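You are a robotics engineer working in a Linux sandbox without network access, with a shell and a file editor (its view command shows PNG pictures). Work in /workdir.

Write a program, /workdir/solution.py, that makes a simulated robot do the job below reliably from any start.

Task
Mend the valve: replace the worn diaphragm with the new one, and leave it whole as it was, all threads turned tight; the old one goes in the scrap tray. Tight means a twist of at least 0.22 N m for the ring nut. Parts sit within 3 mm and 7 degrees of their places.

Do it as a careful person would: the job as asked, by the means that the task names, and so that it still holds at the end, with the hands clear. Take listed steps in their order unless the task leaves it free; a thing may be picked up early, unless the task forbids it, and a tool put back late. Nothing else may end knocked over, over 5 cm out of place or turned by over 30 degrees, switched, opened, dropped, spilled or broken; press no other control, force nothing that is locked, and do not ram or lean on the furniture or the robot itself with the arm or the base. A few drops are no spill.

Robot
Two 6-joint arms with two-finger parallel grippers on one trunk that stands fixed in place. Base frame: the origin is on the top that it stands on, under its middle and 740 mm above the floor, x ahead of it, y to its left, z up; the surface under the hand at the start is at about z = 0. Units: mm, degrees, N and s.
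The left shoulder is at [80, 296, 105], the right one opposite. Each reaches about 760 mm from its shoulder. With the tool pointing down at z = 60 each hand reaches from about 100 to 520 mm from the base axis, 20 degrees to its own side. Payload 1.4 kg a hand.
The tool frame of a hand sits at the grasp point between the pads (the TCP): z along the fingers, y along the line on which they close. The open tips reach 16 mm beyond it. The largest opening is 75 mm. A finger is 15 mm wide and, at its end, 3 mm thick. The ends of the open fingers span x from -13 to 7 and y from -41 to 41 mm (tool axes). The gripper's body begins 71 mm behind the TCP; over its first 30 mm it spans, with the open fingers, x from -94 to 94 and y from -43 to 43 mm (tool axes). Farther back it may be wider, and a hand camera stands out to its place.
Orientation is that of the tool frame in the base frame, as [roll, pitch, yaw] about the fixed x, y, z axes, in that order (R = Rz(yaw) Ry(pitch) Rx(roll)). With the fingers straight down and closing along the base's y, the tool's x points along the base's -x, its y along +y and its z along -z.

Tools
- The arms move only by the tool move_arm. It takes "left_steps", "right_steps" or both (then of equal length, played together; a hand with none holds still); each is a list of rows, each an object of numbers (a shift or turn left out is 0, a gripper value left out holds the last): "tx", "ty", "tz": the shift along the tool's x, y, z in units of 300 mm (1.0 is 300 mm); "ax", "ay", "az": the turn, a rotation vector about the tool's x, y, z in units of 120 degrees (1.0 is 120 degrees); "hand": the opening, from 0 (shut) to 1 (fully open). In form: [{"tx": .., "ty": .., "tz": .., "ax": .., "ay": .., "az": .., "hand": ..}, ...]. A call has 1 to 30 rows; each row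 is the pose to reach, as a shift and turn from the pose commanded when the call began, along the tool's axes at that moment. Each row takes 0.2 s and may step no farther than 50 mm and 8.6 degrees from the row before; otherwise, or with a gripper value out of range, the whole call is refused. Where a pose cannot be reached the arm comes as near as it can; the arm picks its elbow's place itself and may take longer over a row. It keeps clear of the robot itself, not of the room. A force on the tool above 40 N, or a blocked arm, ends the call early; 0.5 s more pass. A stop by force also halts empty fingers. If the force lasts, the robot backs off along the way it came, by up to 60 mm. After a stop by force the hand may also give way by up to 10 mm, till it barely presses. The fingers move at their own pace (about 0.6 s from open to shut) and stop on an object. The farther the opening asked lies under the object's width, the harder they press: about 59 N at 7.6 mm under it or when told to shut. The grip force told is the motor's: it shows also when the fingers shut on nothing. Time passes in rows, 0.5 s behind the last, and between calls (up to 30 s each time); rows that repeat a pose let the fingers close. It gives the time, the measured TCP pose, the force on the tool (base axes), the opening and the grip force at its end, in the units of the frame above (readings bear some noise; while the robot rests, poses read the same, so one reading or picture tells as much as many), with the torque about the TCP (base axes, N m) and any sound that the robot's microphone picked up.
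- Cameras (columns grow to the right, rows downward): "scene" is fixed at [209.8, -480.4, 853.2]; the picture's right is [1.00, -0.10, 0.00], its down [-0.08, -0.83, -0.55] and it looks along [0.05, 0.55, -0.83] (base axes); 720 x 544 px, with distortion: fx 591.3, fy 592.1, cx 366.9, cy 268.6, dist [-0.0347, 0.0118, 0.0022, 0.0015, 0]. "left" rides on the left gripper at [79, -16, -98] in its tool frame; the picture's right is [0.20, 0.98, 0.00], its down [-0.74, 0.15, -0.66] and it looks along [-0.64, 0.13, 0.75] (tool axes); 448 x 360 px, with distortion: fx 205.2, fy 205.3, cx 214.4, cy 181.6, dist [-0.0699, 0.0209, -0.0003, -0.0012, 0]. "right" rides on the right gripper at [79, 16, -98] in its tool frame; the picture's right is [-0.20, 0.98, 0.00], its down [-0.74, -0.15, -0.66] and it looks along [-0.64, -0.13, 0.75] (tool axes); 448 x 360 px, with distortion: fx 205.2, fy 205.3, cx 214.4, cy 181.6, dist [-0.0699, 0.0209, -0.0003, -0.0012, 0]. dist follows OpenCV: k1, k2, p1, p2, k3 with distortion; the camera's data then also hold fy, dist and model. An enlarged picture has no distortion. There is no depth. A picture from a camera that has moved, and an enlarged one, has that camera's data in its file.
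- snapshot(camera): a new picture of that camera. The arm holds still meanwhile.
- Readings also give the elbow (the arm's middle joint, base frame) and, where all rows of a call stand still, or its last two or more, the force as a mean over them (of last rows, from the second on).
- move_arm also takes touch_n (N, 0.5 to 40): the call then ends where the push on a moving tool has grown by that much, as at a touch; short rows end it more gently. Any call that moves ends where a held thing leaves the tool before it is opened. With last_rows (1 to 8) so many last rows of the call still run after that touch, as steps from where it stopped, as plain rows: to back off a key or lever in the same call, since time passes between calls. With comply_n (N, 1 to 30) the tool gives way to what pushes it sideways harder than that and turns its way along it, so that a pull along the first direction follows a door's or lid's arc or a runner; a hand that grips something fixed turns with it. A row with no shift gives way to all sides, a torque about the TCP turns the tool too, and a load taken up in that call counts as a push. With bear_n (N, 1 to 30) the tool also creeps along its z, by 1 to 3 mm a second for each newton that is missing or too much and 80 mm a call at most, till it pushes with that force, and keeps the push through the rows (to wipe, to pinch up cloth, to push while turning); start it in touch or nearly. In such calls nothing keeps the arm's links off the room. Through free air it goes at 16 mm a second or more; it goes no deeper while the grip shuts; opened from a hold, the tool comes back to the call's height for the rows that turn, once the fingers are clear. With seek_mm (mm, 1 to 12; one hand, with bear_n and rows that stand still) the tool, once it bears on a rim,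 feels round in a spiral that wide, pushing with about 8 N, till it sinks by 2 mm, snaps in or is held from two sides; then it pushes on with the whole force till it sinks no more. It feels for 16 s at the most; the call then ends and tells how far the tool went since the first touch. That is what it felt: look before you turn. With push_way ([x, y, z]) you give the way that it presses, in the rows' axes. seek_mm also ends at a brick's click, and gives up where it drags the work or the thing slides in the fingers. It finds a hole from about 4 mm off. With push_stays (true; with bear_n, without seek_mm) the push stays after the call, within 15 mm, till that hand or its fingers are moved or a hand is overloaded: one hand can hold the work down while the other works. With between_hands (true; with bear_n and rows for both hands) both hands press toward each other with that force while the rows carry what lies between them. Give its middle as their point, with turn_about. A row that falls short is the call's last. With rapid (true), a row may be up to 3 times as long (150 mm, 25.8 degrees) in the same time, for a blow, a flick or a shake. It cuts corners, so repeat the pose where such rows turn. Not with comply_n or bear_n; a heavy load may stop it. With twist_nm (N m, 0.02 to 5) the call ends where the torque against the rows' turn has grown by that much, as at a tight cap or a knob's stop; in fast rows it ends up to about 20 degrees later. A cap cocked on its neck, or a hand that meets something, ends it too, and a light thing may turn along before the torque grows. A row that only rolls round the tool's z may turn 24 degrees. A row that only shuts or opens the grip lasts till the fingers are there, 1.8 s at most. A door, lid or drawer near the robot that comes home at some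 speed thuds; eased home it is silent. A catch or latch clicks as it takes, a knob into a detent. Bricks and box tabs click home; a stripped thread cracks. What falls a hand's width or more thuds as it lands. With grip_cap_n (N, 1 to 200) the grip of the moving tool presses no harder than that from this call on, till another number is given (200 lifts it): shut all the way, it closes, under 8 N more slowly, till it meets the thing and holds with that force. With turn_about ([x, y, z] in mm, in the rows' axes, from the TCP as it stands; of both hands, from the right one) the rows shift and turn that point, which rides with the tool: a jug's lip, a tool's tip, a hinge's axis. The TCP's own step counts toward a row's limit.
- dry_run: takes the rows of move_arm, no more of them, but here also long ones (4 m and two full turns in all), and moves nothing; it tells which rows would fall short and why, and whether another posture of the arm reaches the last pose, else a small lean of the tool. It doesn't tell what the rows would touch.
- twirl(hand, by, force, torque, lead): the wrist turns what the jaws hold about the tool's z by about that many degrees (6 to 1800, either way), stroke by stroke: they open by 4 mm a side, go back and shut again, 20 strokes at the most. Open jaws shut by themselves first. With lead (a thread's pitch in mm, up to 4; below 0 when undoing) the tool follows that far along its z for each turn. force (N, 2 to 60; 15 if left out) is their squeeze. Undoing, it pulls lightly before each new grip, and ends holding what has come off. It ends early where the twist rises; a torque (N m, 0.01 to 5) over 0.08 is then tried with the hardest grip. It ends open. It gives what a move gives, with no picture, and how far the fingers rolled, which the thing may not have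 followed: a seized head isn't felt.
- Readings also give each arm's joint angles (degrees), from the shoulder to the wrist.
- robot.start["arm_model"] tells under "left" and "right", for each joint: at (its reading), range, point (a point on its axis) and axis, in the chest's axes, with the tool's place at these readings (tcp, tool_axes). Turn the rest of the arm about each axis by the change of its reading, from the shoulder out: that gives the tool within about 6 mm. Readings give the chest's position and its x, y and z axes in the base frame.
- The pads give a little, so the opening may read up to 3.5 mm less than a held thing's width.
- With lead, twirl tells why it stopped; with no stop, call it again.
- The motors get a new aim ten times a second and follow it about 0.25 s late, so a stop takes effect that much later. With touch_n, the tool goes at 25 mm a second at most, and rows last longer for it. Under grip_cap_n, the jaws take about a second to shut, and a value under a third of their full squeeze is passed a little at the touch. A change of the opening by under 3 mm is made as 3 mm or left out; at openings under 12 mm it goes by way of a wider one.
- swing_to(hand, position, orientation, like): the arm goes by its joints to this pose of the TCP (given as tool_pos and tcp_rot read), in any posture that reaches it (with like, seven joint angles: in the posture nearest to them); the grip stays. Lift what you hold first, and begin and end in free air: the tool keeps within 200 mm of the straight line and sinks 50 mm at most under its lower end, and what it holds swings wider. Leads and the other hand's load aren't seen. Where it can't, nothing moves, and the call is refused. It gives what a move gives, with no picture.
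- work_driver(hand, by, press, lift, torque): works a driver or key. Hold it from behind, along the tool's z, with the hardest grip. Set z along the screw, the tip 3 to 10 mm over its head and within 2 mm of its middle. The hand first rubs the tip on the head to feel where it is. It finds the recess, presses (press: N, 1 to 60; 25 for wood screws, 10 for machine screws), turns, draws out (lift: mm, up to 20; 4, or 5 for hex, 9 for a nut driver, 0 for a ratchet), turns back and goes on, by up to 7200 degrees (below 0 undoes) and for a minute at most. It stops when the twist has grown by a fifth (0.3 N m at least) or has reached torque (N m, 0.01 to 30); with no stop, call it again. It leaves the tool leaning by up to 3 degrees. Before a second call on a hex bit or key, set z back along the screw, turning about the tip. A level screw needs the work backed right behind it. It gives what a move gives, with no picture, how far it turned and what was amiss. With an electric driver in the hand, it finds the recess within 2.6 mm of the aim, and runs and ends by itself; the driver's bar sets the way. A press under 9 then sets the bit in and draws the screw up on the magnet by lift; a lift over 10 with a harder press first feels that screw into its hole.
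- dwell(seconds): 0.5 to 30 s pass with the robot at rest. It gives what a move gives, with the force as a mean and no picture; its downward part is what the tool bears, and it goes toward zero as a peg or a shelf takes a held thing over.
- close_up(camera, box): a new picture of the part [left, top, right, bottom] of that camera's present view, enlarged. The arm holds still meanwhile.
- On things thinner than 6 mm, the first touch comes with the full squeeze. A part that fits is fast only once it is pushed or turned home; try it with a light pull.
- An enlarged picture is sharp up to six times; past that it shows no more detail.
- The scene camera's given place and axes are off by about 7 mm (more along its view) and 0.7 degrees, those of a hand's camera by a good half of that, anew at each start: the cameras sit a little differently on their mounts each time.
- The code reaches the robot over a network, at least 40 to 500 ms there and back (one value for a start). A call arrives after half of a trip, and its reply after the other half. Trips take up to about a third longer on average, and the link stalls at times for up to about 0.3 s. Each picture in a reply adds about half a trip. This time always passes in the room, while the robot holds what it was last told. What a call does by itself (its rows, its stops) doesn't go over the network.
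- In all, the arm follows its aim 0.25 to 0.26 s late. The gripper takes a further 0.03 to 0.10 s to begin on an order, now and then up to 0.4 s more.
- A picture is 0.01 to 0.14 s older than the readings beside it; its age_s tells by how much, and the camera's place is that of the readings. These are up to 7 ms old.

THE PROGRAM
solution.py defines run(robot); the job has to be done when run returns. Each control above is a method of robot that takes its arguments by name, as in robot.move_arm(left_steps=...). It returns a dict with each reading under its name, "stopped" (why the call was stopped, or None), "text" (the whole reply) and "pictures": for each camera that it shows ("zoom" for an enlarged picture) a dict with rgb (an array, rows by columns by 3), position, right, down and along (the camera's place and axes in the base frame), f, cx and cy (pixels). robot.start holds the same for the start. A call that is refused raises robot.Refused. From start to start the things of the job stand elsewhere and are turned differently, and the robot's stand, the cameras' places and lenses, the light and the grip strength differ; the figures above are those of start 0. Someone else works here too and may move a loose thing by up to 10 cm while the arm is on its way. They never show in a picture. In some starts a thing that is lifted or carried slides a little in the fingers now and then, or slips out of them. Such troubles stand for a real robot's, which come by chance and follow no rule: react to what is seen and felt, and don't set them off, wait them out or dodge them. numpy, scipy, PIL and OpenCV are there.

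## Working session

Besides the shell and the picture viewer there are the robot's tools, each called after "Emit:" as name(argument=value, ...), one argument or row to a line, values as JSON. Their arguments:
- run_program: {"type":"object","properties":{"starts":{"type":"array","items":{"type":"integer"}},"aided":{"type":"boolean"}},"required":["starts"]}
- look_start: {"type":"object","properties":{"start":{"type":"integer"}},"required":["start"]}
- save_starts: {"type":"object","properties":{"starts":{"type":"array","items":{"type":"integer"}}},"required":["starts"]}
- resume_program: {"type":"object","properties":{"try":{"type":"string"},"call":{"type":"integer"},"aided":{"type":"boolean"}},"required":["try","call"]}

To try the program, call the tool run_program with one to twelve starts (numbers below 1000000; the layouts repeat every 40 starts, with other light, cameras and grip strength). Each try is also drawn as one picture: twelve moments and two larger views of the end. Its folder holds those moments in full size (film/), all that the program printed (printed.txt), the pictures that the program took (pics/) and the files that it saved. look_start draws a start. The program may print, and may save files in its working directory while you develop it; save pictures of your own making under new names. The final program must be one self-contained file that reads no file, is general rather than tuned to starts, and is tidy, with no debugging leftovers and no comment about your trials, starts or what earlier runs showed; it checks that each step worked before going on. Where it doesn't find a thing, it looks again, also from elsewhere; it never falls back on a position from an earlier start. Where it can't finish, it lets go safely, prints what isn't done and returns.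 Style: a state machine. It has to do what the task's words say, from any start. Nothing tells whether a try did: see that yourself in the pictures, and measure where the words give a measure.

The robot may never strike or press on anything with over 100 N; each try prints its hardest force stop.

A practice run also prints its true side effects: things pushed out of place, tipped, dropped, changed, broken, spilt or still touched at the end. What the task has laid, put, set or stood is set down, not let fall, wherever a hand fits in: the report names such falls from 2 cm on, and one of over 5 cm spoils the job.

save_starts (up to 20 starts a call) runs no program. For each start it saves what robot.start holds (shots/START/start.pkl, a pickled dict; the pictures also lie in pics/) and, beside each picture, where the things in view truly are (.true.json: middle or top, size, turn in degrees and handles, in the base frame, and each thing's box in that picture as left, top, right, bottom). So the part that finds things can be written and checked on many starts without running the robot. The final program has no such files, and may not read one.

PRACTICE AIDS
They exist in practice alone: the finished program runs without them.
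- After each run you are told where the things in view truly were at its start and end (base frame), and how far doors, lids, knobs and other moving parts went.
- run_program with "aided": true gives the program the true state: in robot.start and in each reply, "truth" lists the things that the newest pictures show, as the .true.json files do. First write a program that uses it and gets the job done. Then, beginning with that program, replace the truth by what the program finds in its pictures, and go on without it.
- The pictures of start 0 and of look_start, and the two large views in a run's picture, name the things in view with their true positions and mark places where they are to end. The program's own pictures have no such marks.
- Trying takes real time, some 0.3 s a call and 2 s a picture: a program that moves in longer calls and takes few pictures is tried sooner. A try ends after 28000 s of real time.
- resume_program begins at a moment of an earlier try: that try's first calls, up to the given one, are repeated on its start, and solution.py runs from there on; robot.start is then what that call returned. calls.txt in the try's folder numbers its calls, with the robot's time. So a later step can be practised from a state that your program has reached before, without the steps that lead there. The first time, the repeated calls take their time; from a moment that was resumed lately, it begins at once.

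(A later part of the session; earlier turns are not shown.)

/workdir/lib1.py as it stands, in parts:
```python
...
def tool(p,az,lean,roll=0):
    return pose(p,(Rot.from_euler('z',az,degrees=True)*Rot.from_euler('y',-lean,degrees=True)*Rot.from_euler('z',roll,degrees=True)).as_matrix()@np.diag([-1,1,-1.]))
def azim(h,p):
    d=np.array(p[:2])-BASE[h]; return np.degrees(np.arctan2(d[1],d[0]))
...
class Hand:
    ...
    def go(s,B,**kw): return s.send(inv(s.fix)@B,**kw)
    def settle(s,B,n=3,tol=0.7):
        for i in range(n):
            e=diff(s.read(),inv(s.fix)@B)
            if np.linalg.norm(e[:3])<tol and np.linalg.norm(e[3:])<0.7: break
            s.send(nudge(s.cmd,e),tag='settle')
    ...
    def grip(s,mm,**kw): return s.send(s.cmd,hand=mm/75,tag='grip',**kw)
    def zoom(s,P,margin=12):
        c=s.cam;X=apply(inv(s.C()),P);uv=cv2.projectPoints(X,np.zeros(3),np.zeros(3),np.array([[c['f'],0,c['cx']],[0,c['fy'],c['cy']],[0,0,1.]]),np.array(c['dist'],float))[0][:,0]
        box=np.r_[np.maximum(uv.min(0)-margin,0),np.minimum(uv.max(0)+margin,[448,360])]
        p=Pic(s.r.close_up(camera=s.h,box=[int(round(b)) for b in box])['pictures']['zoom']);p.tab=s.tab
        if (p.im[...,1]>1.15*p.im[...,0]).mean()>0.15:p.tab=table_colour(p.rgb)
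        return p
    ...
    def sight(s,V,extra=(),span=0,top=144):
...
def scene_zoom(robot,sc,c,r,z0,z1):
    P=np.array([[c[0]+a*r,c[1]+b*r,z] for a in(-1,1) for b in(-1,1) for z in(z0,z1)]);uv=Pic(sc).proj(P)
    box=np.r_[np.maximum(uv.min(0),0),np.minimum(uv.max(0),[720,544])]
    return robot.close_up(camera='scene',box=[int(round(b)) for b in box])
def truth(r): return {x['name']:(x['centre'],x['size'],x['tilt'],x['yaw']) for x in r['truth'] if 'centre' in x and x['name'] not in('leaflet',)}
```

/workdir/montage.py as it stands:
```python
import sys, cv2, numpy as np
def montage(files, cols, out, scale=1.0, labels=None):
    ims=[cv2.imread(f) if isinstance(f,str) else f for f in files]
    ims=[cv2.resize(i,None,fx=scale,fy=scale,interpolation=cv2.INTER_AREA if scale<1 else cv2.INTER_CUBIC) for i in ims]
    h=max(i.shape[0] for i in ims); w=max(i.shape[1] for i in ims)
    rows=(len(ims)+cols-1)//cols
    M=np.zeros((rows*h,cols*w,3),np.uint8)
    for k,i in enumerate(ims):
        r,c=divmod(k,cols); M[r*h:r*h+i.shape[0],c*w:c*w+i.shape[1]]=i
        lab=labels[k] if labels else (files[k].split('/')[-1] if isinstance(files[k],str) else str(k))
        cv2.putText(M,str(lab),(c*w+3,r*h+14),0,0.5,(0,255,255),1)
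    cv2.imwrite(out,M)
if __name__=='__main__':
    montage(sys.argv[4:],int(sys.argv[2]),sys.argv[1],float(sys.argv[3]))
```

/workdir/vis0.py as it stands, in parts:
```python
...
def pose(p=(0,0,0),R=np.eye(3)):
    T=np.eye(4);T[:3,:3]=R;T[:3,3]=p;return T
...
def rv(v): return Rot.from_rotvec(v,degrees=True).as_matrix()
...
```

```bash
cd /workdir; cat > main.py <<'E'
def run(robot):
    v=np.array([310,200.]);V=pose([*v,0]);h='left'
    sc=robot.snapshot(camera='scene')['pictures']['scene']
    a=Hand(robot,h);az=azim(h,v);a.merr=pose([-1.32,0.49,0.7],rv([-.13,.03,.08]))
    a.sight(V,[],span=10)
    scene_zoom(robot,sc,v,40,50,170)
    c=np.array([310,203.])
    B=tool([*c,128],az,15);a.go(B);a.settle(B,2)
    a.grip(0,grip_cap_n=25)
    for z in (143,160,180,200):
        B=tool([*c,z],az,15);a.go(B,step=6);a.settle(B,1)
        print(truth(scene_zoom(robot,sc,v,40,50,z+20)))
        a.sight(V,[],top=z+16)
    p=np.array([270,330.])
    a.go(tool([*p,200],azim(h,p),15));a.go(tool([*p,85],azim(h,p),15))
    print(truth(scene_zoom(robot,sc,v,30,50,140)))
    a.go(tool([*p,50],azim(h,p),15),step=5,touch_n=6)
    print(truth(scene_zoom(robot,sc,p,50,0,100)))
    robot.snapshot(camera=h)
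    a.grip(70)
    a.go(tool([*p,170],azim(h,p),15))
    a.go(tool([*v,160],az,15));a.sight(V,[],span=10)
    a.zoom(np.array([[v[0]+i*25,v[1]+j*25,z] for i in(-1,1) for j in(-1,1) for z in(55,135)]),2)
    print(truth(scene_zoom(robot,sc,p,50,0,100)))
E
(echo "import time"; cat vis0.py lib1.py main.py) > solution.py
```

```text
(no output)
```

Emit:
resume_program(
  try="009_start30",
  call=99,
  aided=true,
)

```text
start 30: the program ran to its end; ended at 254 s after 36 calls; force stops 0; side effects: none; picture: runs/010_start30/film.png
truly, at the start (base frame, mm): new diaphragm middle [251.0, 59.0, 13.0], turned 116.0 degrees; air cylinder middle [310.0, 200.0, 107.0], turned -90.0 degrees; ring nut middle [310.0, 200.0, 72.0], turned -90.0 degrees; scrap tray top [370.0, -130.0, 4.0], turned -90.0 degrees; scrap tray middle [370.0, -130.0, 16.0], turned -90.0 degrees; leaflet middle [584.0, 189.0, 133.0], turned -96.0 degrees
truly, at the end (base frame, mm): new diaphragm middle [251.0, 59.0, 13.0], turned 116.0 degrees; valve piston middle [311.0, 201.0, 91.0], turned -88.0 degrees; return spring middle [311.0, 201.0, 112.0], turned -88.0 degrees; air cylinder middle [264.0, 332.0, 37.0], turned -59.0 degrees; ring nut middle [265.0, 332.0, 9.0], turned 147.0 degrees; worn diaphragm middle [310.0, 201.0, 75.0], turned -90.0 degrees; scrap tray top [370.0, -130.0, 4.0], turned -90.0 degrees; scrap tray middle [370.0, -130.0, 16.0], turned -90.0 degrees; leaflet middle [584.0, 189.0, 133.0], turned -96.0 degrees
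 [268.41 331.98  85.1 ] F [1.1, -0.6, 1.4] M [-0.06, 0.05, 0.01] w 36.6 g 20.9 q [-9.3, -15.1, 0.0, 126.5, 56.4, 89.4, 0.2]  
{'new diaphragm': ([251.0, 59.0, 13.0], [34.0, 34.0, 26.0], 0, 116.0), 'valve piston': ([311.0, 201.0, 91.0], [28.0, 28.0, 30.0], 0, -88.0), 'return spring': ([311.0, 201.0, 112.0], [21.0, 21.0, 28.0], 0, -88.0), 'air cylinder': ([266.0, 333.0, 62.0], [44.0, 44.0, 74.0], 1, -59.0), 'ring nut': ([266.0, 333.0, 27.0], [54.0, 54.0, 18.0], 1, 147.0), 'worn diaphragm': ([310.0, 201.0, 75.0], [34.0, 34.0, 26.0], 0, -90.0), 'scrap tray': ([370.0, -130.0, 16.0], [120.0, 100.0, 32.0], 0, -90.0)}
[247.0] go: true [268.   331.27  60.23] F [-2.3, 1.2, -0.7] M [0.04, -0.01, -0.03] w 36.6 g 20.6 q [-9.1, -14.9, 0.0, 132.2, 50.1, 89.4, 0.3] stopped in row 7 (left hand): the force on the tool changed by as much as was asked; the commanded pose now lies on the row's line, as far along as the tool got ["stopped in row 7 (left hand): the force on the tool changed by as much as was asked; the commanded pose now lies on the row's line, as far along as the tool got"]
{'new diaphragm': ([251.0, 59.0, 13.0], [34.0, 34.0, 26.0], 0, 116.0), 'air cylinder': ([264.0, 332.0, 37.0], [44.0, 44.0, 74.0], 0, -59.0), 'ring nut': ([265.0, 332.0, 9.0], [54.0, 54.0, 18.0], 0, 147.0), 'worn diaphragm': ([310.0, 201.0, 75.0], [34.0, 34.0, 26.0], 0, -90.0), 'scrap tray': ([370.0, -130.0, 16.0], [120.0, 100.0, 32.0], 0, -90.0)}
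[249.1] grip: true [267.7  331.17  60.12] F [-0.4, 0.0, 0.1] M [0.05, 0.0, -0.01] w 69.4 g 0.0 q [-9.1, -14.9, 0.0, 132.2, 50.1, 89.4, 0.3]  
[250.7] go: true [267.3 329.1 167.5] F [-3.3, -0.1, -3.1] M [0.04, -0.09, 0.02] w 69.4 g 0.1 q [-8.9, -13.5, 0.0, 106.6, 75.3, 89.4, 0.3]  
[252.5] go: true [310.03 203.4  160.01] F [-5.5, 1.3, -4.9] M [0.02, 0.01, 0.07] w 69.4 g 0.0 q [19.0, -1.5, 0.0, 97.9, 71.6, 87.5, -0.7]  
   fit 6 valve 229 inl 0.82 [-0.24  0.67 -0.19 -0.14  0.3   0.22] sd [0.46 0.32 0.54 0.37 0.62 0.19]
   true-read [-3.16 -1.26  2.71  0.96 -2.47 -0.61]
{'new diaphragm': ([251.0, 59.0, 13.0], [34.0, 34.0, 26.0], 0, 116.0), 'valve piston': ([311.0, 201.0, 91.0], [28.0, 28.0, 30.0], 0, -88.0), 'return spring': ([311.0, 201.0, 112.0], [21.0, 21.0, 28.0], 0, -88.0), 'air cylinder': ([264.0, 332.0, 37.0], [44.0, 44.0, 74.0], 0, -59.0), 'ring nut': ([265.0, 332.0, 9.0], [54.0, 54.0, 18.0], 0, 147.0), 'worn diaphragm': ([310.0, 201.0, 75.0], [34.0, 34.0, 26.0], 0, -90.0), 'scrap tray': ([370.0, -130.0, 16.0], [120.0, 100.0, 32.0], 0, -90.0)}
```

```bash
cd /workdir; d=$(ls -d runs/* | tail -1); echo $d; grep -v "fit " $d/printed.txt | sed "s/'new diaph[^)]*), //; s/, 'scrap tray[^)]*)//" | cut -c1-330; tail -2 $d/calls.txt;  python3 montage.py view/m.png 5 0.55 $(ls $d/pics/*.png | grep -v -e 000_ -e scene)
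```

```text
runs/010_start30
   true-read [-1.74 -0.64  2.33  0.79 -2.09 -0.68]
[222.9] go: true [309.08 202.67 124.31] F [-2.6, 2.1, -2.9] M [-0.08, -0.03, -0.04] w 75.0 g 0.0 q [20.0, -3.2, 0.0, 107.5, 62.7, 88.1, -0.3]  
[223.9] settle: true [307.86 203.97 125.48] F [-0.4, 1.4, -1.7] M [-0.06, -0.03, 0.04] w 75.0 g 0.0 q [20.0, -3.4, 0.0, 107.5, 63.0, 88.3, -0.5]  
[224.9] settle: true [309.26 203.32 127.93] F [1.0, 0.3, -0.8] M [0.0, 0.0, 0.05] w 75.0 g 0.1 q [20.0, -3.5, 0.0, 107.0, 63.2, 88.3, -0.6]  
[227.9] grip: true [308.79 202.6  129.6 ] F [-0.7, 0.4, 0.2] M [-0.06, 0.03, -0.01] w 36.6 g 21.2 q [20.1, -3.8, 0.0, 107.0, 63.2, 88.2, -0.8]  
[229.1] go: true [307.33 202.92 136.96] F [-4.2, 1.0, -4.5] M [-0.07, -0.07, 0.03] w 36.6 g 20.7 q [19.8, -3.8, 0.0, 105.2, 65.2, 87.7, -0.5]  
[230.2] settle: true [307.85 202.61 144.38] F [-4.3, 2.1, -4.3] M [-0.06, -0.01, 0.03] w 36.6 g 21.0 q [20.1, -3.4, 0.0, 103.2, 66.9, 88.2, -0.7]  
{'air cylinder': ([310.0, 202.0, 122.0], [44.0, 44.0, 74.0], 2, -89.0), 'ring nut': ([311.0, 201.0, 87.0], [54.0, 54.0, 18.0], 2, 117.0), 'worn diaphragm': ([310.0, 201.0, 75.0], [34.0, 34.0, 26.0], 0, -90.0)}
   true-read [-2.66 -1.37  2.47  0.81 -2.27 -0.62]
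[232.3] go: true [306.14 203.5  155.23] F [-3.4, 0.3, -4.0] M [-0.06, -0.05, 0.0] w 36.6 g 21.0 q [19.8, -3.3, 0.0, 100.7, 69.6, 88.0, -0.8]  
[233.3] settle: true [310.17 203.29 159.49] F [-6.1, 1.5, -5.1] M [0.04, -0.05, 0.07] w 36.6 g 21.4 q [19.5, -2.2, 0.0, 98.6, 70.7, 88.1, -0.9]  
{'valve piston': ([311.0, 201.0, 91.0], [28.0, 28.0, 30.0], 0, -88.0), 'air cylinder': ([313.0, 203.0, 137.0], [44.0, 44.0, 74.0], 2, -89.0), 'ring nut': ([314.0, 202.0, 102.0], [54.0, 54.0, 18.0], 2, 117.0), 'worn diaphragm': ([310.0, 201.0, 75.0], [34.0, 34.0, 26.0], 0, -90.0)}
   true-read [-3.06 -2.53  3.05  1.   -2.34 -0.82]
[235.5] go: true [306.25 202.61 172.19] F [-3.4, 1.8, -5.7] M [-0.03, -0.07, -0.02] w 36.6 g 21.6 q [19.7, -2.1, 0.0, 95.7, 74.0, 88.1, -0.9]  
[236.6] settle: true [309.72 202.57 182.75] F [-4.0, 1.1, -5.4] M [-0.01, -0.03, 0.04] w 36.6 g 21.2 q [19.2, -2.1, 0.0, 93.3, 75.0, 87.8, -1.1]  
{'valve piston': ([311.0, 201.0, 91.0], [28.0, 28.0, 30.0], 0, -88.0), 'return spring': ([311.0, 201.0, 112.0], [21.0, 21.0, 28.0], 0, -88.0), 'air cylinder': ([313.0, 203.0, 160.0], [44.0, 44.0, 74.0], 2, -89.0), 'ring nut': ([314.0, 202.0, 125.0], [54.0, 54.0, 18.0], 2, 117.0), 'worn diaphragm': ([310.0, 201.0, 75.0], [34.0, 3
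   true-read [-4.37 -2.45  2.94  1.07 -2.6  -0.83]
[238.9] go: true [306.9  203.36 194.44] F [-2.6, 0.4, -3.6] M [-0.05, -0.01, -0.03] w 36.6 g 21.5 q [19.4, -1.1, 0.0, 89.5, 78.7, 87.9, -1.1]  
[240.0] settle: true [309.94 202.71 200.18] F [-5.7, 0.6, -6.7] M [0.03, -0.06, 0.01] w 36.6 g 20.9 q [19.1, 0.1, 0.0, 87.0, 80.2, 87.7, -1.2]  
{'valve piston': ([311.0, 201.0, 91.0], [28.0, 28.0, 30.0], 0, -88.0), 'return spring': ([311.0, 201.0, 112.0], [21.0, 21.0, 28.0], 0, -88.0), 'air cylinder': ([314.0, 203.0, 178.0], [44.0, 44.0, 74.0], 2, -89.0), 'ring nut': ([315.0, 202.0, 143.0], [54.0, 54.0, 18.0], 2, 117.0), 'worn diaphragm': ([310.0, 201.0, 75.0], [34.0, 3
   true-read [-5.41 -2.97  2.93  1.09 -2.77 -0.84]
[242.6] go: true [269.81 328.4  196.25] F [4.0, -1.8, 1.1] M [0.03, -0.05, 0.07] w 36.6 g 20.4 q [-8.8, -11.8, 0.0, 98.6, 80.9, 89.4, 0.7]  
[244.2] go: true [268.41 331.98  85.1 ] F [1.1, -0.6, 1.4] M [-0.06, 0.05, 0.01] w 36.6 g 20.9 q [-9.3, -15.1, 0.0, 126.5, 56.4, 89.4, 0.2]  
{'valve piston': ([311.0, 201.0, 91.0], [28.0, 28.0, 30.0], 0, -88.0), 'return spring': ([311.0, 201.0, 112.0], [21.0, 21.0, 28.0], 0, -88.0), 'air cylinder': ([266.0, 333.0, 62.0], [44.0, 44.0, 74.0], 1, -59.0), 'ring nut': ([266.0, 333.0, 27.0], [54.0, 54.0, 18.0], 1, 147.0), 'worn diaphragm': ([310.0, 201.0, 75.0], [34.0, 34.
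[247.0] go: true [268.   331.27  60.23] F [-2.3, 1.2, -0.7] M [0.04, -0.01, -0.03] w 36.6 g 20.6 q [-9.1, -14.9, 0.0, 132.2, 50.1, 89.4, 0.3] stopped in row 7 (left hand): the force on the tool changed by as much as was asked; the commanded pose now lies on the row's line, as far along as the tool got ["stopped in row 7 (left ha
{'air cylinder': ([264.0, 332.0, 37.0], [44.0, 44.0, 74.0], 0, -59.0), 'ring nut': ([265.0, 332.0, 9.0], [54.0, 54.0, 18.0], 0, 147.0), 'worn diaphragm': ([310.0, 201.0, 75.0], [34.0, 34.0, 26.0], 0, -90.0)}
[249.1] grip: true [267.7  331.17  60.12] F [-0.4, 0.0, 0.1] M [0.05, 0.0, -0.01] w 69.4 g 0.0 q [-9.1, -14.9, 0.0, 132.2, 50.1, 89.4, 0.3]  
[250.7] go: true [267.3 329.1 167.5] F [-3.3, -0.1, -3.1] M [0.04, -0.09, 0.02] w 69.4 g 0.1 q [-8.9, -13.5, 0.0, 106.6, 75.3, 89.4, 0.3]  
[252.5] go: true [310.03 203.4  160.01] F [-5.5, 1.3, -4.9] M [0.02, 0.01, 0.07] w 69.4 g 0.0 q [19.0, -1.5, 0.0, 97.9, 71.6, 87.5, -0.7]  
   true-read [-3.16 -1.26  2.71  0.96 -2.47 -0.61]
{'valve piston': ([311.0, 201.0, 91.0], [28.0, 28.0, 30.0], 0, -88.0), 'return spring': ([311.0, 201.0, 112.0], [21.0, 21.0, 28.0], 0, -88.0), 'air cylinder': ([264.0, 332.0, 37.0], [44.0, 44.0, 74.0], 0, -59.0), 'ring nut': ([265.0, 332.0, 9.0], [54.0, 54.0, 18.0], 0, 147.0), 'worn diaphragm': ([310.0, 201.0, 75.0], [34.0, 34.0
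134 253.3 s close_up
135 253.7 s close_up
```

View /workdir/view/m.png

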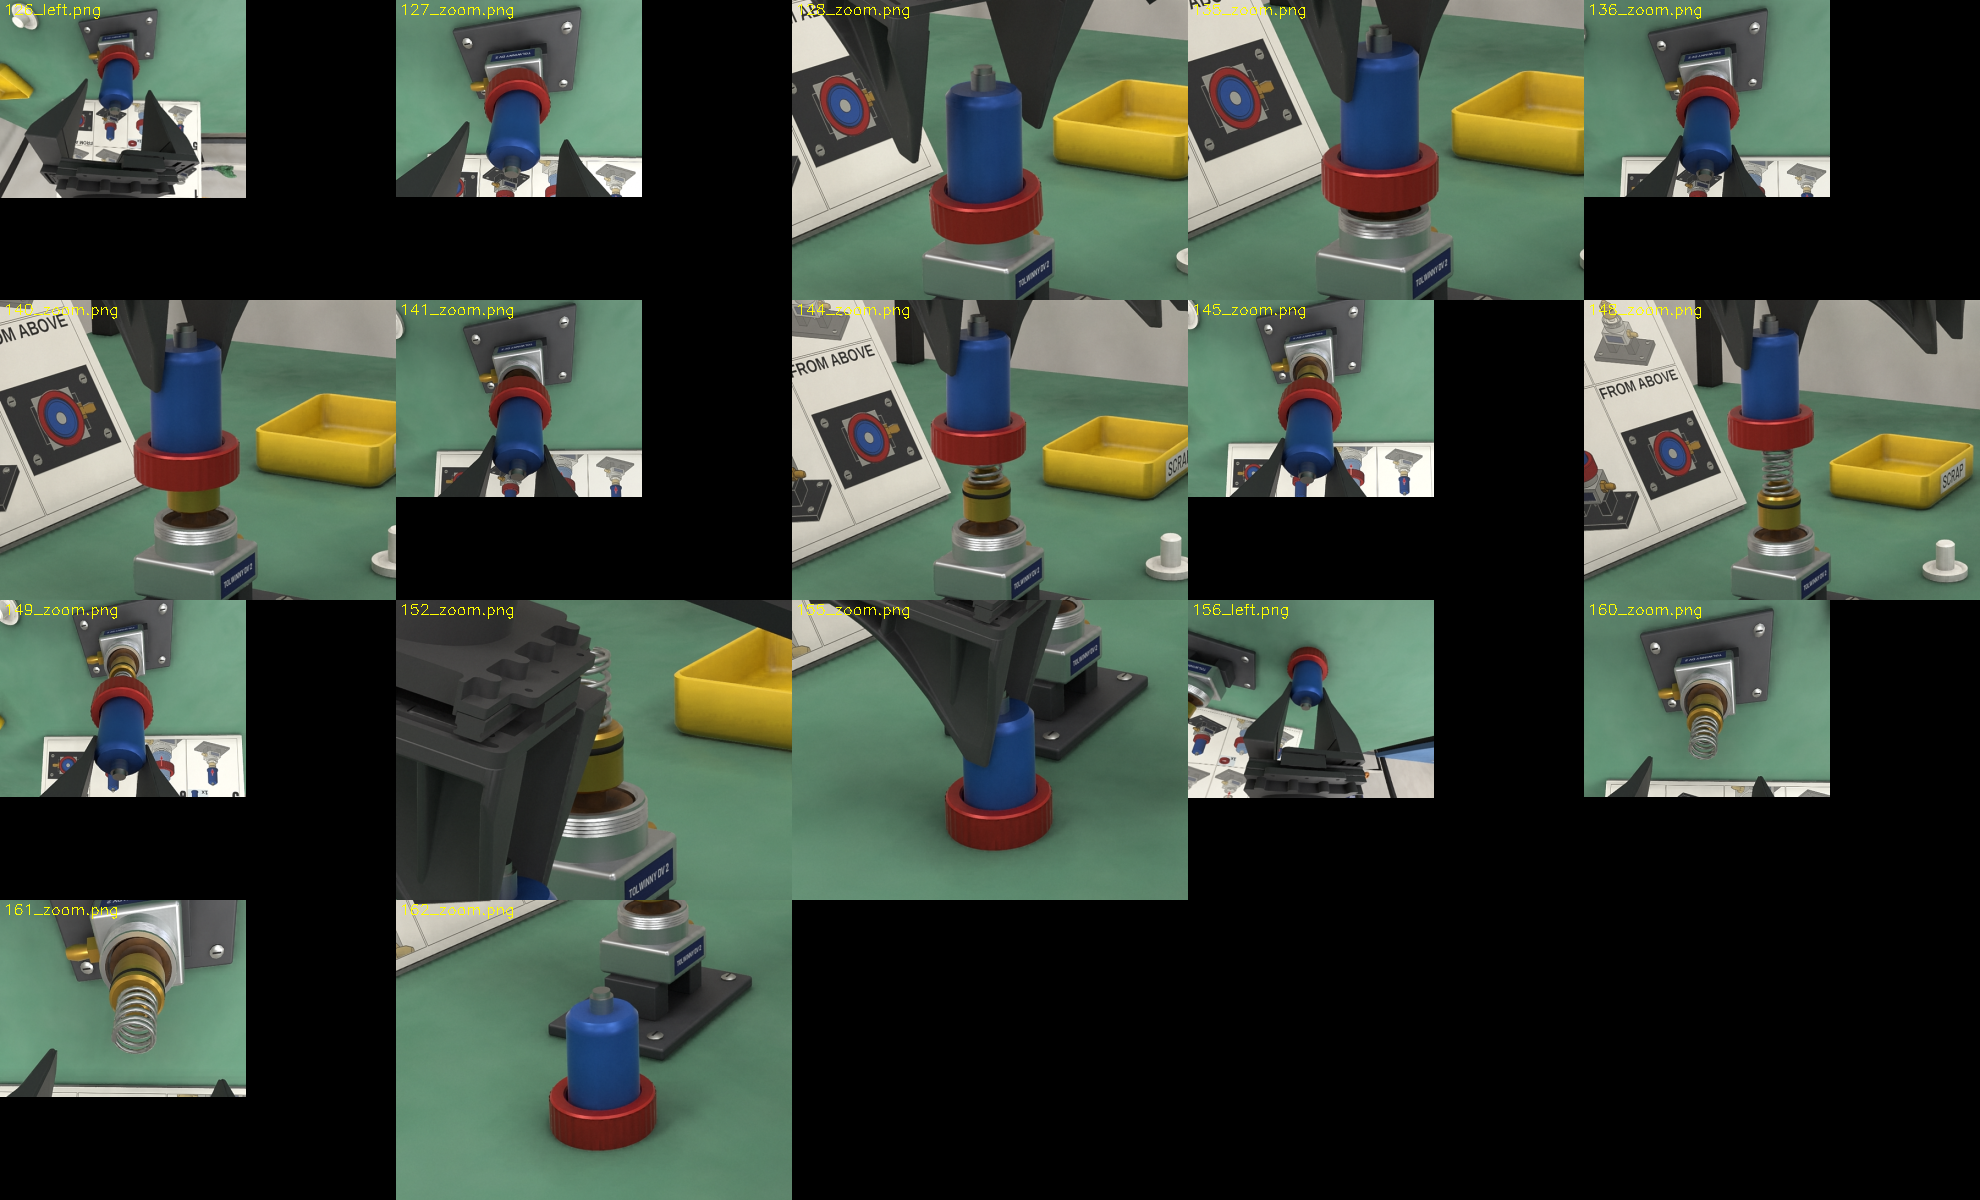

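```bash
cd /workdir; cat > main.py <<'E'
def cube(c,r,z0,z1): return np.array([[c[0]+i*r,c[1]+j*r,z] for i in(-1,1) for j in(-1,1) for z in(z0,z1)])
def run(robot):
    v=np.array([310,200.]);V=pose([*v,0]);h='left'
    sc=robot.snapshot(camera='scene')['pictures']['scene']
    a=Hand(robot,h);az=azim(h,v);a.merr=pose([-1.32,0.49,0.7],rv([-.13,.03,.08]))
    def tr(r):
        print('   TRUTH',{k[:14]:(x[0],x[2]) for k,x in truth(r).items() if k not in('scrap tray',)})
    a.sight(V,[],span=10)
    tr(scene_zoom(robot,sc,v,25,50,130))
    c=np.array([311,201.]);u=np.array([np.cos(np.radians(az)),np.sin(np.radians(az))])
    B=tool([*(c-3*u),96],az,15);a.go(B,hand=50/75);a.sight(V,[],top=120);a.settle(B,2)
    a.zoom(cube(v,20,60,126),2)
    a.grip(0,grip_cap_n=20)
    B=tool([*(c-3*u),135],az,15);a.go(B,step=5);a.settle(B,1)
    tr(scene_zoom(robot,sc,v,25,50,165));a.sight(V,[],top=150)
    p=np.array([180,230.])
    a.go(tool([*p,135],azim(h,p),15));a.go(tool([*p,40],azim(h,p),15))
    a.go(tool([*p,10],azim(h,p),15),step=5,touch_n=6)
    a.grip(50)
    a.go(tool([*p,70],azim(h,p),15));a.zoom(cube(p,22,0,50),2)
    tr(scene_zoom(robot,sc,p,30,0,60))
    a.go(tool([*p,130],azim(h,p),15));a.go(tool([*v,130],az,15))
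    tr(scene_zoom(robot,sc,v,25,50,100))
    B=tool([*(c-3*u),89],az,15);a.go(B,hand=35/75);a.sight(V,[],top=100);a.settle(B,2);a.zoom(cube(v,20,60,90),2)
    a.grip(0,grip_cap_n=20)
    B=tool([*(c-3*u),125],az,15);a.go(B,step=5);a.settle(B,1)
    tr(scene_zoom(robot,sc,v,25,50,140));a.sight(V,[],top=130);a.zoom(cube(v,20,60,120),2)
    p=np.array([200,80.]);a.go(tool([*p,125],azim(h,p),15));a.go(tool([*p,45],azim(h,p),15))
    a.go(tool([*p,15],azim(h,p),15),step=5,touch_n=6)
    a.grip(40)
    a.go(tool([*p,60],azim(h,p),15));a.zoom(cube(p,22,0,26),2)
    tr(scene_zoom(robot,sc,[225,70],50,0,30))
    a.go(tool([*p,120],azim(h,p),15));a.go(tool([*v,120],az,15),hand=1);a.sight(V,[],top=70);a.zoom(cube(v,22,55,70),2)
    tr(scene_zoom(robot,sc,v,25,50,80))
E
(echo "import time"; cat vis0.py lib1.py main.py) > solution.py
```

```text
(no output)
```

Emit:
resume_program(
  try="010_start30",
  call=132,
  aided=true,
)

```text
start 30: the program ran to its end; ended at 307 s after 47 calls; force stops 0; side effects: none; picture: runs/011_start30/film.png
truly, at the start (base frame, mm): new diaphragm middle [251.0, 59.0, 13.0], turned 116.0 degrees; air cylinder middle [310.0, 200.0, 107.0], turned -90.0 degrees; ring nut middle [310.0, 200.0, 72.0], turned -90.0 degrees; scrap tray top [370.0, -130.0, 4.0], turned -90.0 degrees; scrap tray middle [370.0, -130.0, 16.0], turned -90.0 degrees; leaflet middle [584.0, 189.0, 133.0], turned -96.0 degrees
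truly, at the end (base frame, mm): new diaphragm middle [252.0, 59.0, 13.0], turned 117.0 degrees; valve piston middle [184.0, 225.0, 15.0], turned -97.0 degrees; return spring middle [185.0, 224.0, 36.0], turned -95.0 degrees; air cylinder middle [264.0, 332.0, 37.0], turned -59.0 degrees; ring nut middle [265.0, 332.0, 9.0], turned 147.0 degrees; worn diaphragm middle [220.0, 38.0, 13.0], turned -119.0 degrees; scrap tray top [370.0, -130.0, 4.0], turned -90.0 degrees; scrap tray middle [370.0, -130.0, 16.0], turned -90.0 degrees; leaflet middle [584.0, 189.0, 133.0], turned -96.0 degrees
8 202.19  88.35] F [1.0, -0.4, 0.9] M [0.05, 0.0, 0.03] w 13.0 g 16.6 q [20.4, -2.9, 0.0, 115.3, 54.7, 88.2, -0.1]  
[290.7] go: true [307.89 199.32 197.33] F [-3.1, 0.7, -2.7] M [-0.04, -0.04, -0.02] w 13.0 g 16.1 q [20.3, -0.5, 0.0, 88.1, 79.2, 88.1, -0.7]  
[292.1] settle: true [312.02 200.48 126.06] F [4.7, -2.4, 2.3] M [0.0, 0.08, 0.01] w 13.0 g 16.8 q [20.1, -2.2, 0.0, 106.1, 63.2, 88.1, -0.6]  
   TRUTH {'new diaphragm': ([251.0, 59.0, 13.0], 0), 'valve piston': ([184.0, 225.0, 15.0], 0), 'return spring': ([185.0, 224.0, 36.0], 0), 'air cylinder': ([264.0, 332.0, 37.0], 0), 'ring nut': ([265.0, 332.0, 9.0], 0), 'worn diaphragm': ([315.0, 199.0, 112.0], 0)}
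   fit 5 valve 225 inl 0.82 [-0.97 -0.07 -0.35 -0.05  0.18  0.11] sd [0.41 0.24 0.47 0.3  0.57 0.18]
   true-read [-3.12 -0.82  1.6   0.75 -2.32 -0.79]
[295.7] go: true [196.85  78.14 197.64] F [-1.5, 2.8, -3.1] M [-0.07, -0.03, -0.06] w 13.0 g 17.2 q [55.3, -3.1, 0.0, 89.0, 79.3, 87.1, -1.5]  
[297.1] go: true [200.49  75.54 119.28] F [2.9, -3.3, 2.9] M [0.08, 0.03, -0.04] w 13.0 g 15.9 q [55.7, -4.6, 0.0, 108.6, 61.7, 87.2, -1.1]  
[299.1] go: true [200.85  75.81  90.78] F [2.5, -1.7, 1.7] M [0.07, 0.04, -0.04] w 13.0 g 16.5 q [55.8, -4.8, 0.0, 115.3, 54.6, 87.2, -1.0]  
[300.3] grip: true [201.2   76.72  89.9 ] F [0.7, -1.0, 1.2] M [0.0, 0.03, -0.01] w 40.0 g 0.0 q [55.8, -4.8, 0.0, 115.4, 54.6, 87.4, -1.0]  
[301.5] go: true [199.05  78.56 126.27] F [-0.3, 0.4, -2.2] M [-0.08, 0.0, 0.03] w 40.0 g 0.1 q [55.6, -4.9, 0.0, 107.1, 63.9, 87.4, -1.2]  
   TRUTH {'new diaphragm': ([252.0, 59.0, 13.0], 0), 'valve piston': ([184.0, 225.0, 15.0], 0), 'return spring': ([185.0, 224.0, 36.0], 0), 'air cylinder': ([264.0, 332.0, 37.0], 0), 'ring nut': ([265.0, 332.0, 9.0], 0), 'worn diaphragm': ([220.0, 38.0, 13.0], 0)}
[303.6] go: true [198.39  76.4  191.17] F [-2.5, 3.4, -5.0] M [-0.06, -0.04, 0.01] w 40.0 g 0.0 q [55.4, -3.0, 0.0, 90.6, 77.7, 87.3, -1.4]  
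[305.6] go: true [307.93 197.   194.88] F [-2.4, 0.9, -3.0] M [-0.04, -0.01, 0.0] w 75.0 g 0.1 q [20.8, -0.7, 0.0, 88.8, 78.3, 88.2, -0.8]  
   fit 6 valve 356 inl 0.73 [ 1.87  0.36  1.32  0.03 -0.4  -0.05] sd [0.31 0.11 0.3  0.14 0.36 0.12]
   true-read [-5.11 -1.41  2.78  0.78 -2.72 -0.84]
   TRUTH {'new diaphragm': ([252.0, 59.0, 13.0], 0), 'valve piston': ([184.0, 225.0, 15.0], 0), 'return spring': ([185.0, 224.0, 36.0], 0), 'air cylinder': ([264.0, 332.0, 37.0], 0), 'ring nut': ([265.0, 332.0, 9.0], 0), 'worn diaphragm': ([220.0, 38.0, 13.0], 0)}
```

```bash
cd /workdir; d=$(ls -d runs/* | tail -1); echo $d; grep -v "fit " $d/printed.txt | sed 's/ q \[[^]]*\]//; s/\.0//g' | cut -c1-260 | head -42; tail -1 $d/calls.txt;  python3 montage.py view/m.png 5 0.55 $(ls $d/pics/*.png | grep -v -e 000_ -e scene)
```

```text
runs/011_start30
   true-read [-2.5  -0.91  2.41  1.   -2.27 -0.58]
   TRUTH {'new diaphragm': ([251, 59, 13], 0), 'valve piston': ([311, 201, 91], 0), 'return spring': ([311, 201, 112], 0), 'air cylinder': ([264, 332, 37], 0), 'ring nut': ([265, 332, 9], 0), 'worn diaphragm': ([310, 201, 75], 0)}
[255.7] go: true [3117 197.91  95.44] F [3.6, -1.5, 1.8] M [0, 07, 01] w 49.9 g 0  
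   true-read [-1.79 -0.3   2.4   0.78 -1.99 -0.71]
[257.1] settle: true [308.75 2001  95.42] F [2.1, -0.9, 0.9] M [0, -02, -03] w 49.9 g 0.1  
[258.2] settle: true [308.88 200.38  97.33] F [3.2, -1, 0.2] M [-02, -02, 0] w 49.9 g 0.1  
[261.3] grip: true [308.21 201.99  97.13] F [2.2, -1.9, 1.2] M [-01, 01, 04] w 27.6 g 16  
[263.7] go: true [306.66 200.16 129.67] F [-4.7, 1.6, -5.5] M [01, -07, 04] w 27.6 g 16  
[265.2] settle: true [307.35 200.67 135.71] F [-2.2, 0.2, -3] M [02, -03, 0] w 27.6 g 16.3  
   TRUTH {'new diaphragm': ([251, 59, 13], 0), 'valve piston': ([311, 200, 129], 0), 'return spring': ([311, 201, 150], 0), 'air cylinder': ([264, 332, 37], 0), 'ring nut': ([265, 332, 9], 0), 'worn diaphragm': ([309, 200, 75], 0)}
   true-read [-2.82 -0.75  2.23  0.87 -2.51 -0.65]
[268.4] go: true [182.77 2264 1351] F [1.8, -1.5, 2.3] M [0, 0, 08] w 27.6 g 16.1  
[269.6] go: true [182.29 227.64  96.27] F [2, -2.2, 2.5] M [04, 08, 07] w 27.6 g 15.9  
[271.1] go: true [182.24 227.66  957] F [0.4, -1.7, 0] M [04, 01, 07] w 27.6 g 16.8  
[272.3] grip: true [182.13 227.46  95.16] F [-0.5, 1.2, 1.2] M [02, 05, 0] w 49.6 g 0  
[273.7] go: true [178.69 226.85 150.76] F [-1.9, 2, -5.3] M [-03, -02, -04] w 49.6 g 0  
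   TRUTH {'new diaphragm': ([251, 59, 13], 0), 'valve piston': ([184, 225, 15], 0), 'return spring': ([185, 224, 36], 0), 'air cylinder': ([264, 332, 37], 0), 'ring nut': ([265, 332, 9], 0), 'worn diaphragm': ([309, 200, 75], 0)}
[276] go: true [178.73 225.89 199.8 ] F [-0.5, 0.2, -1.8] M [-03, -04, 0] w 49.6 g 0.1  
[277.8] go: true [307.74 196.9  2045] F [0.1, -0.7, -0.6] M [02, 03, -04] w 49.6 g 0  
   TRUTH {'new diaphragm': ([251, 59, 13], 0), 'valve piston': ([184, 225, 15], 0), 'return spring': ([185, 224, 36], 0), 'air cylinder': ([264, 332, 37], 0), 'ring nut': ([265, 332, 9], 0), 'worn diaphragm': ([309, 200, 75], 0)}
[279.5] go: true [311.1  196.48 163.75] F [4.8, -2.2, 3.6] M [0, 06, -05] w 37.5 g 0  
   true-read [-47 -1.34  1.9   0.8  -2.5  -0.9 ]
[281.4] settle: true [308.11 200.43  91.65] F [2.3, -1.3, 2.2] M [-02, 08, -05] w 34.4 g 0  
[282.4] settle: true [3084 201.67  89.16] F [1.2, -0.6, 1.6] M [06, 02, 02] w 34.4 g 0  
[285.3] grip: true [307.68 202.19  88.35] F [1, -0.4, 0.9] M [05, 0, 03] w 13 g 16.6  
[290.7] go: true [307.89 199.32 197.33] F [-3.1, 0.7, -2.7] M [-04, -04, -02] w 13 g 16.1  
[292.1] settle: true [3122 200.48 1266] F [4.7, -2.4, 2.3] M [0, 08, 01] w 13 g 16.8  
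   TRUTH {'new diaphragm': ([251, 59, 13], 0), 'valve piston': ([184, 225, 15], 0), 'return spring': ([185, 224, 36], 0), 'air cylinder': ([264, 332, 37], 0), 'ring nut': ([265, 332, 9], 0), 'worn diaphragm': ([315, 199, 112], 0)}
   true-read [-3.12 -0.82  1.6   0.75 -2.32 -0.79]
[295.7] go: true [196.85  78.14 197.64] F [-1.5, 2.8, -3.1] M [-07, -03, -06] w 13 g 17.2  
[297.1] go: true [200.49  75.54 119.28] F [2.9, -3.3, 2.9] M [08, 03, -04] w 13 g 15.9  
[299.1] go: true [200.85  75.81  90.78] F [2.5, -1.7, 1.7] M [07, 04, -04] w 13 g 16.5  
[300.3] grip: true [201.2   76.72  89.9 ] F [0.7, -1, 1.2] M [0, 03, -01] w 40 g 0  
[301.5] go: true [1995  78.56 126.27] F [-0.3, 0.4, -2.2] M [-08, 0, 03] w 40 g 0.1  
   TRUTH {'new diaphragm': ([252, 59, 13], 0), 'valve piston': ([184, 225, 15], 0), 'return spring': ([185, 224, 36], 0), 'air cylinder': ([264, 332, 37], 0), 'ring nut': ([265, 332, 9], 0), 'worn diaphragm': ([220, 38, 13], 0)}
[303.6] go: true [198.39  76.4  191.17] F [-2.5, 3.4, -5] M [-06, -04, 01] w 40 g 0  
[305.6] go: true [307.93 197.   194.88] F [-2.4, 0.9, -3] M [-04, -01, 0] w 75 g 0.1  
   true-read [-5.11 -1.41  2.78  0.78 -2.72 -0.84]
   TRUTH {'new diaphragm': ([252, 59, 13], 0), 'valve piston': ([184, 225, 15], 0), 'return spring': ([185, 224, 36], 0), 'air cylinder': ([264, 332, 37], 0), 'ring nut': ([265, 332, 9], 0), 'worn diaphragm': ([220, 38, 13], 0)}
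179 306.9 s close_up
```

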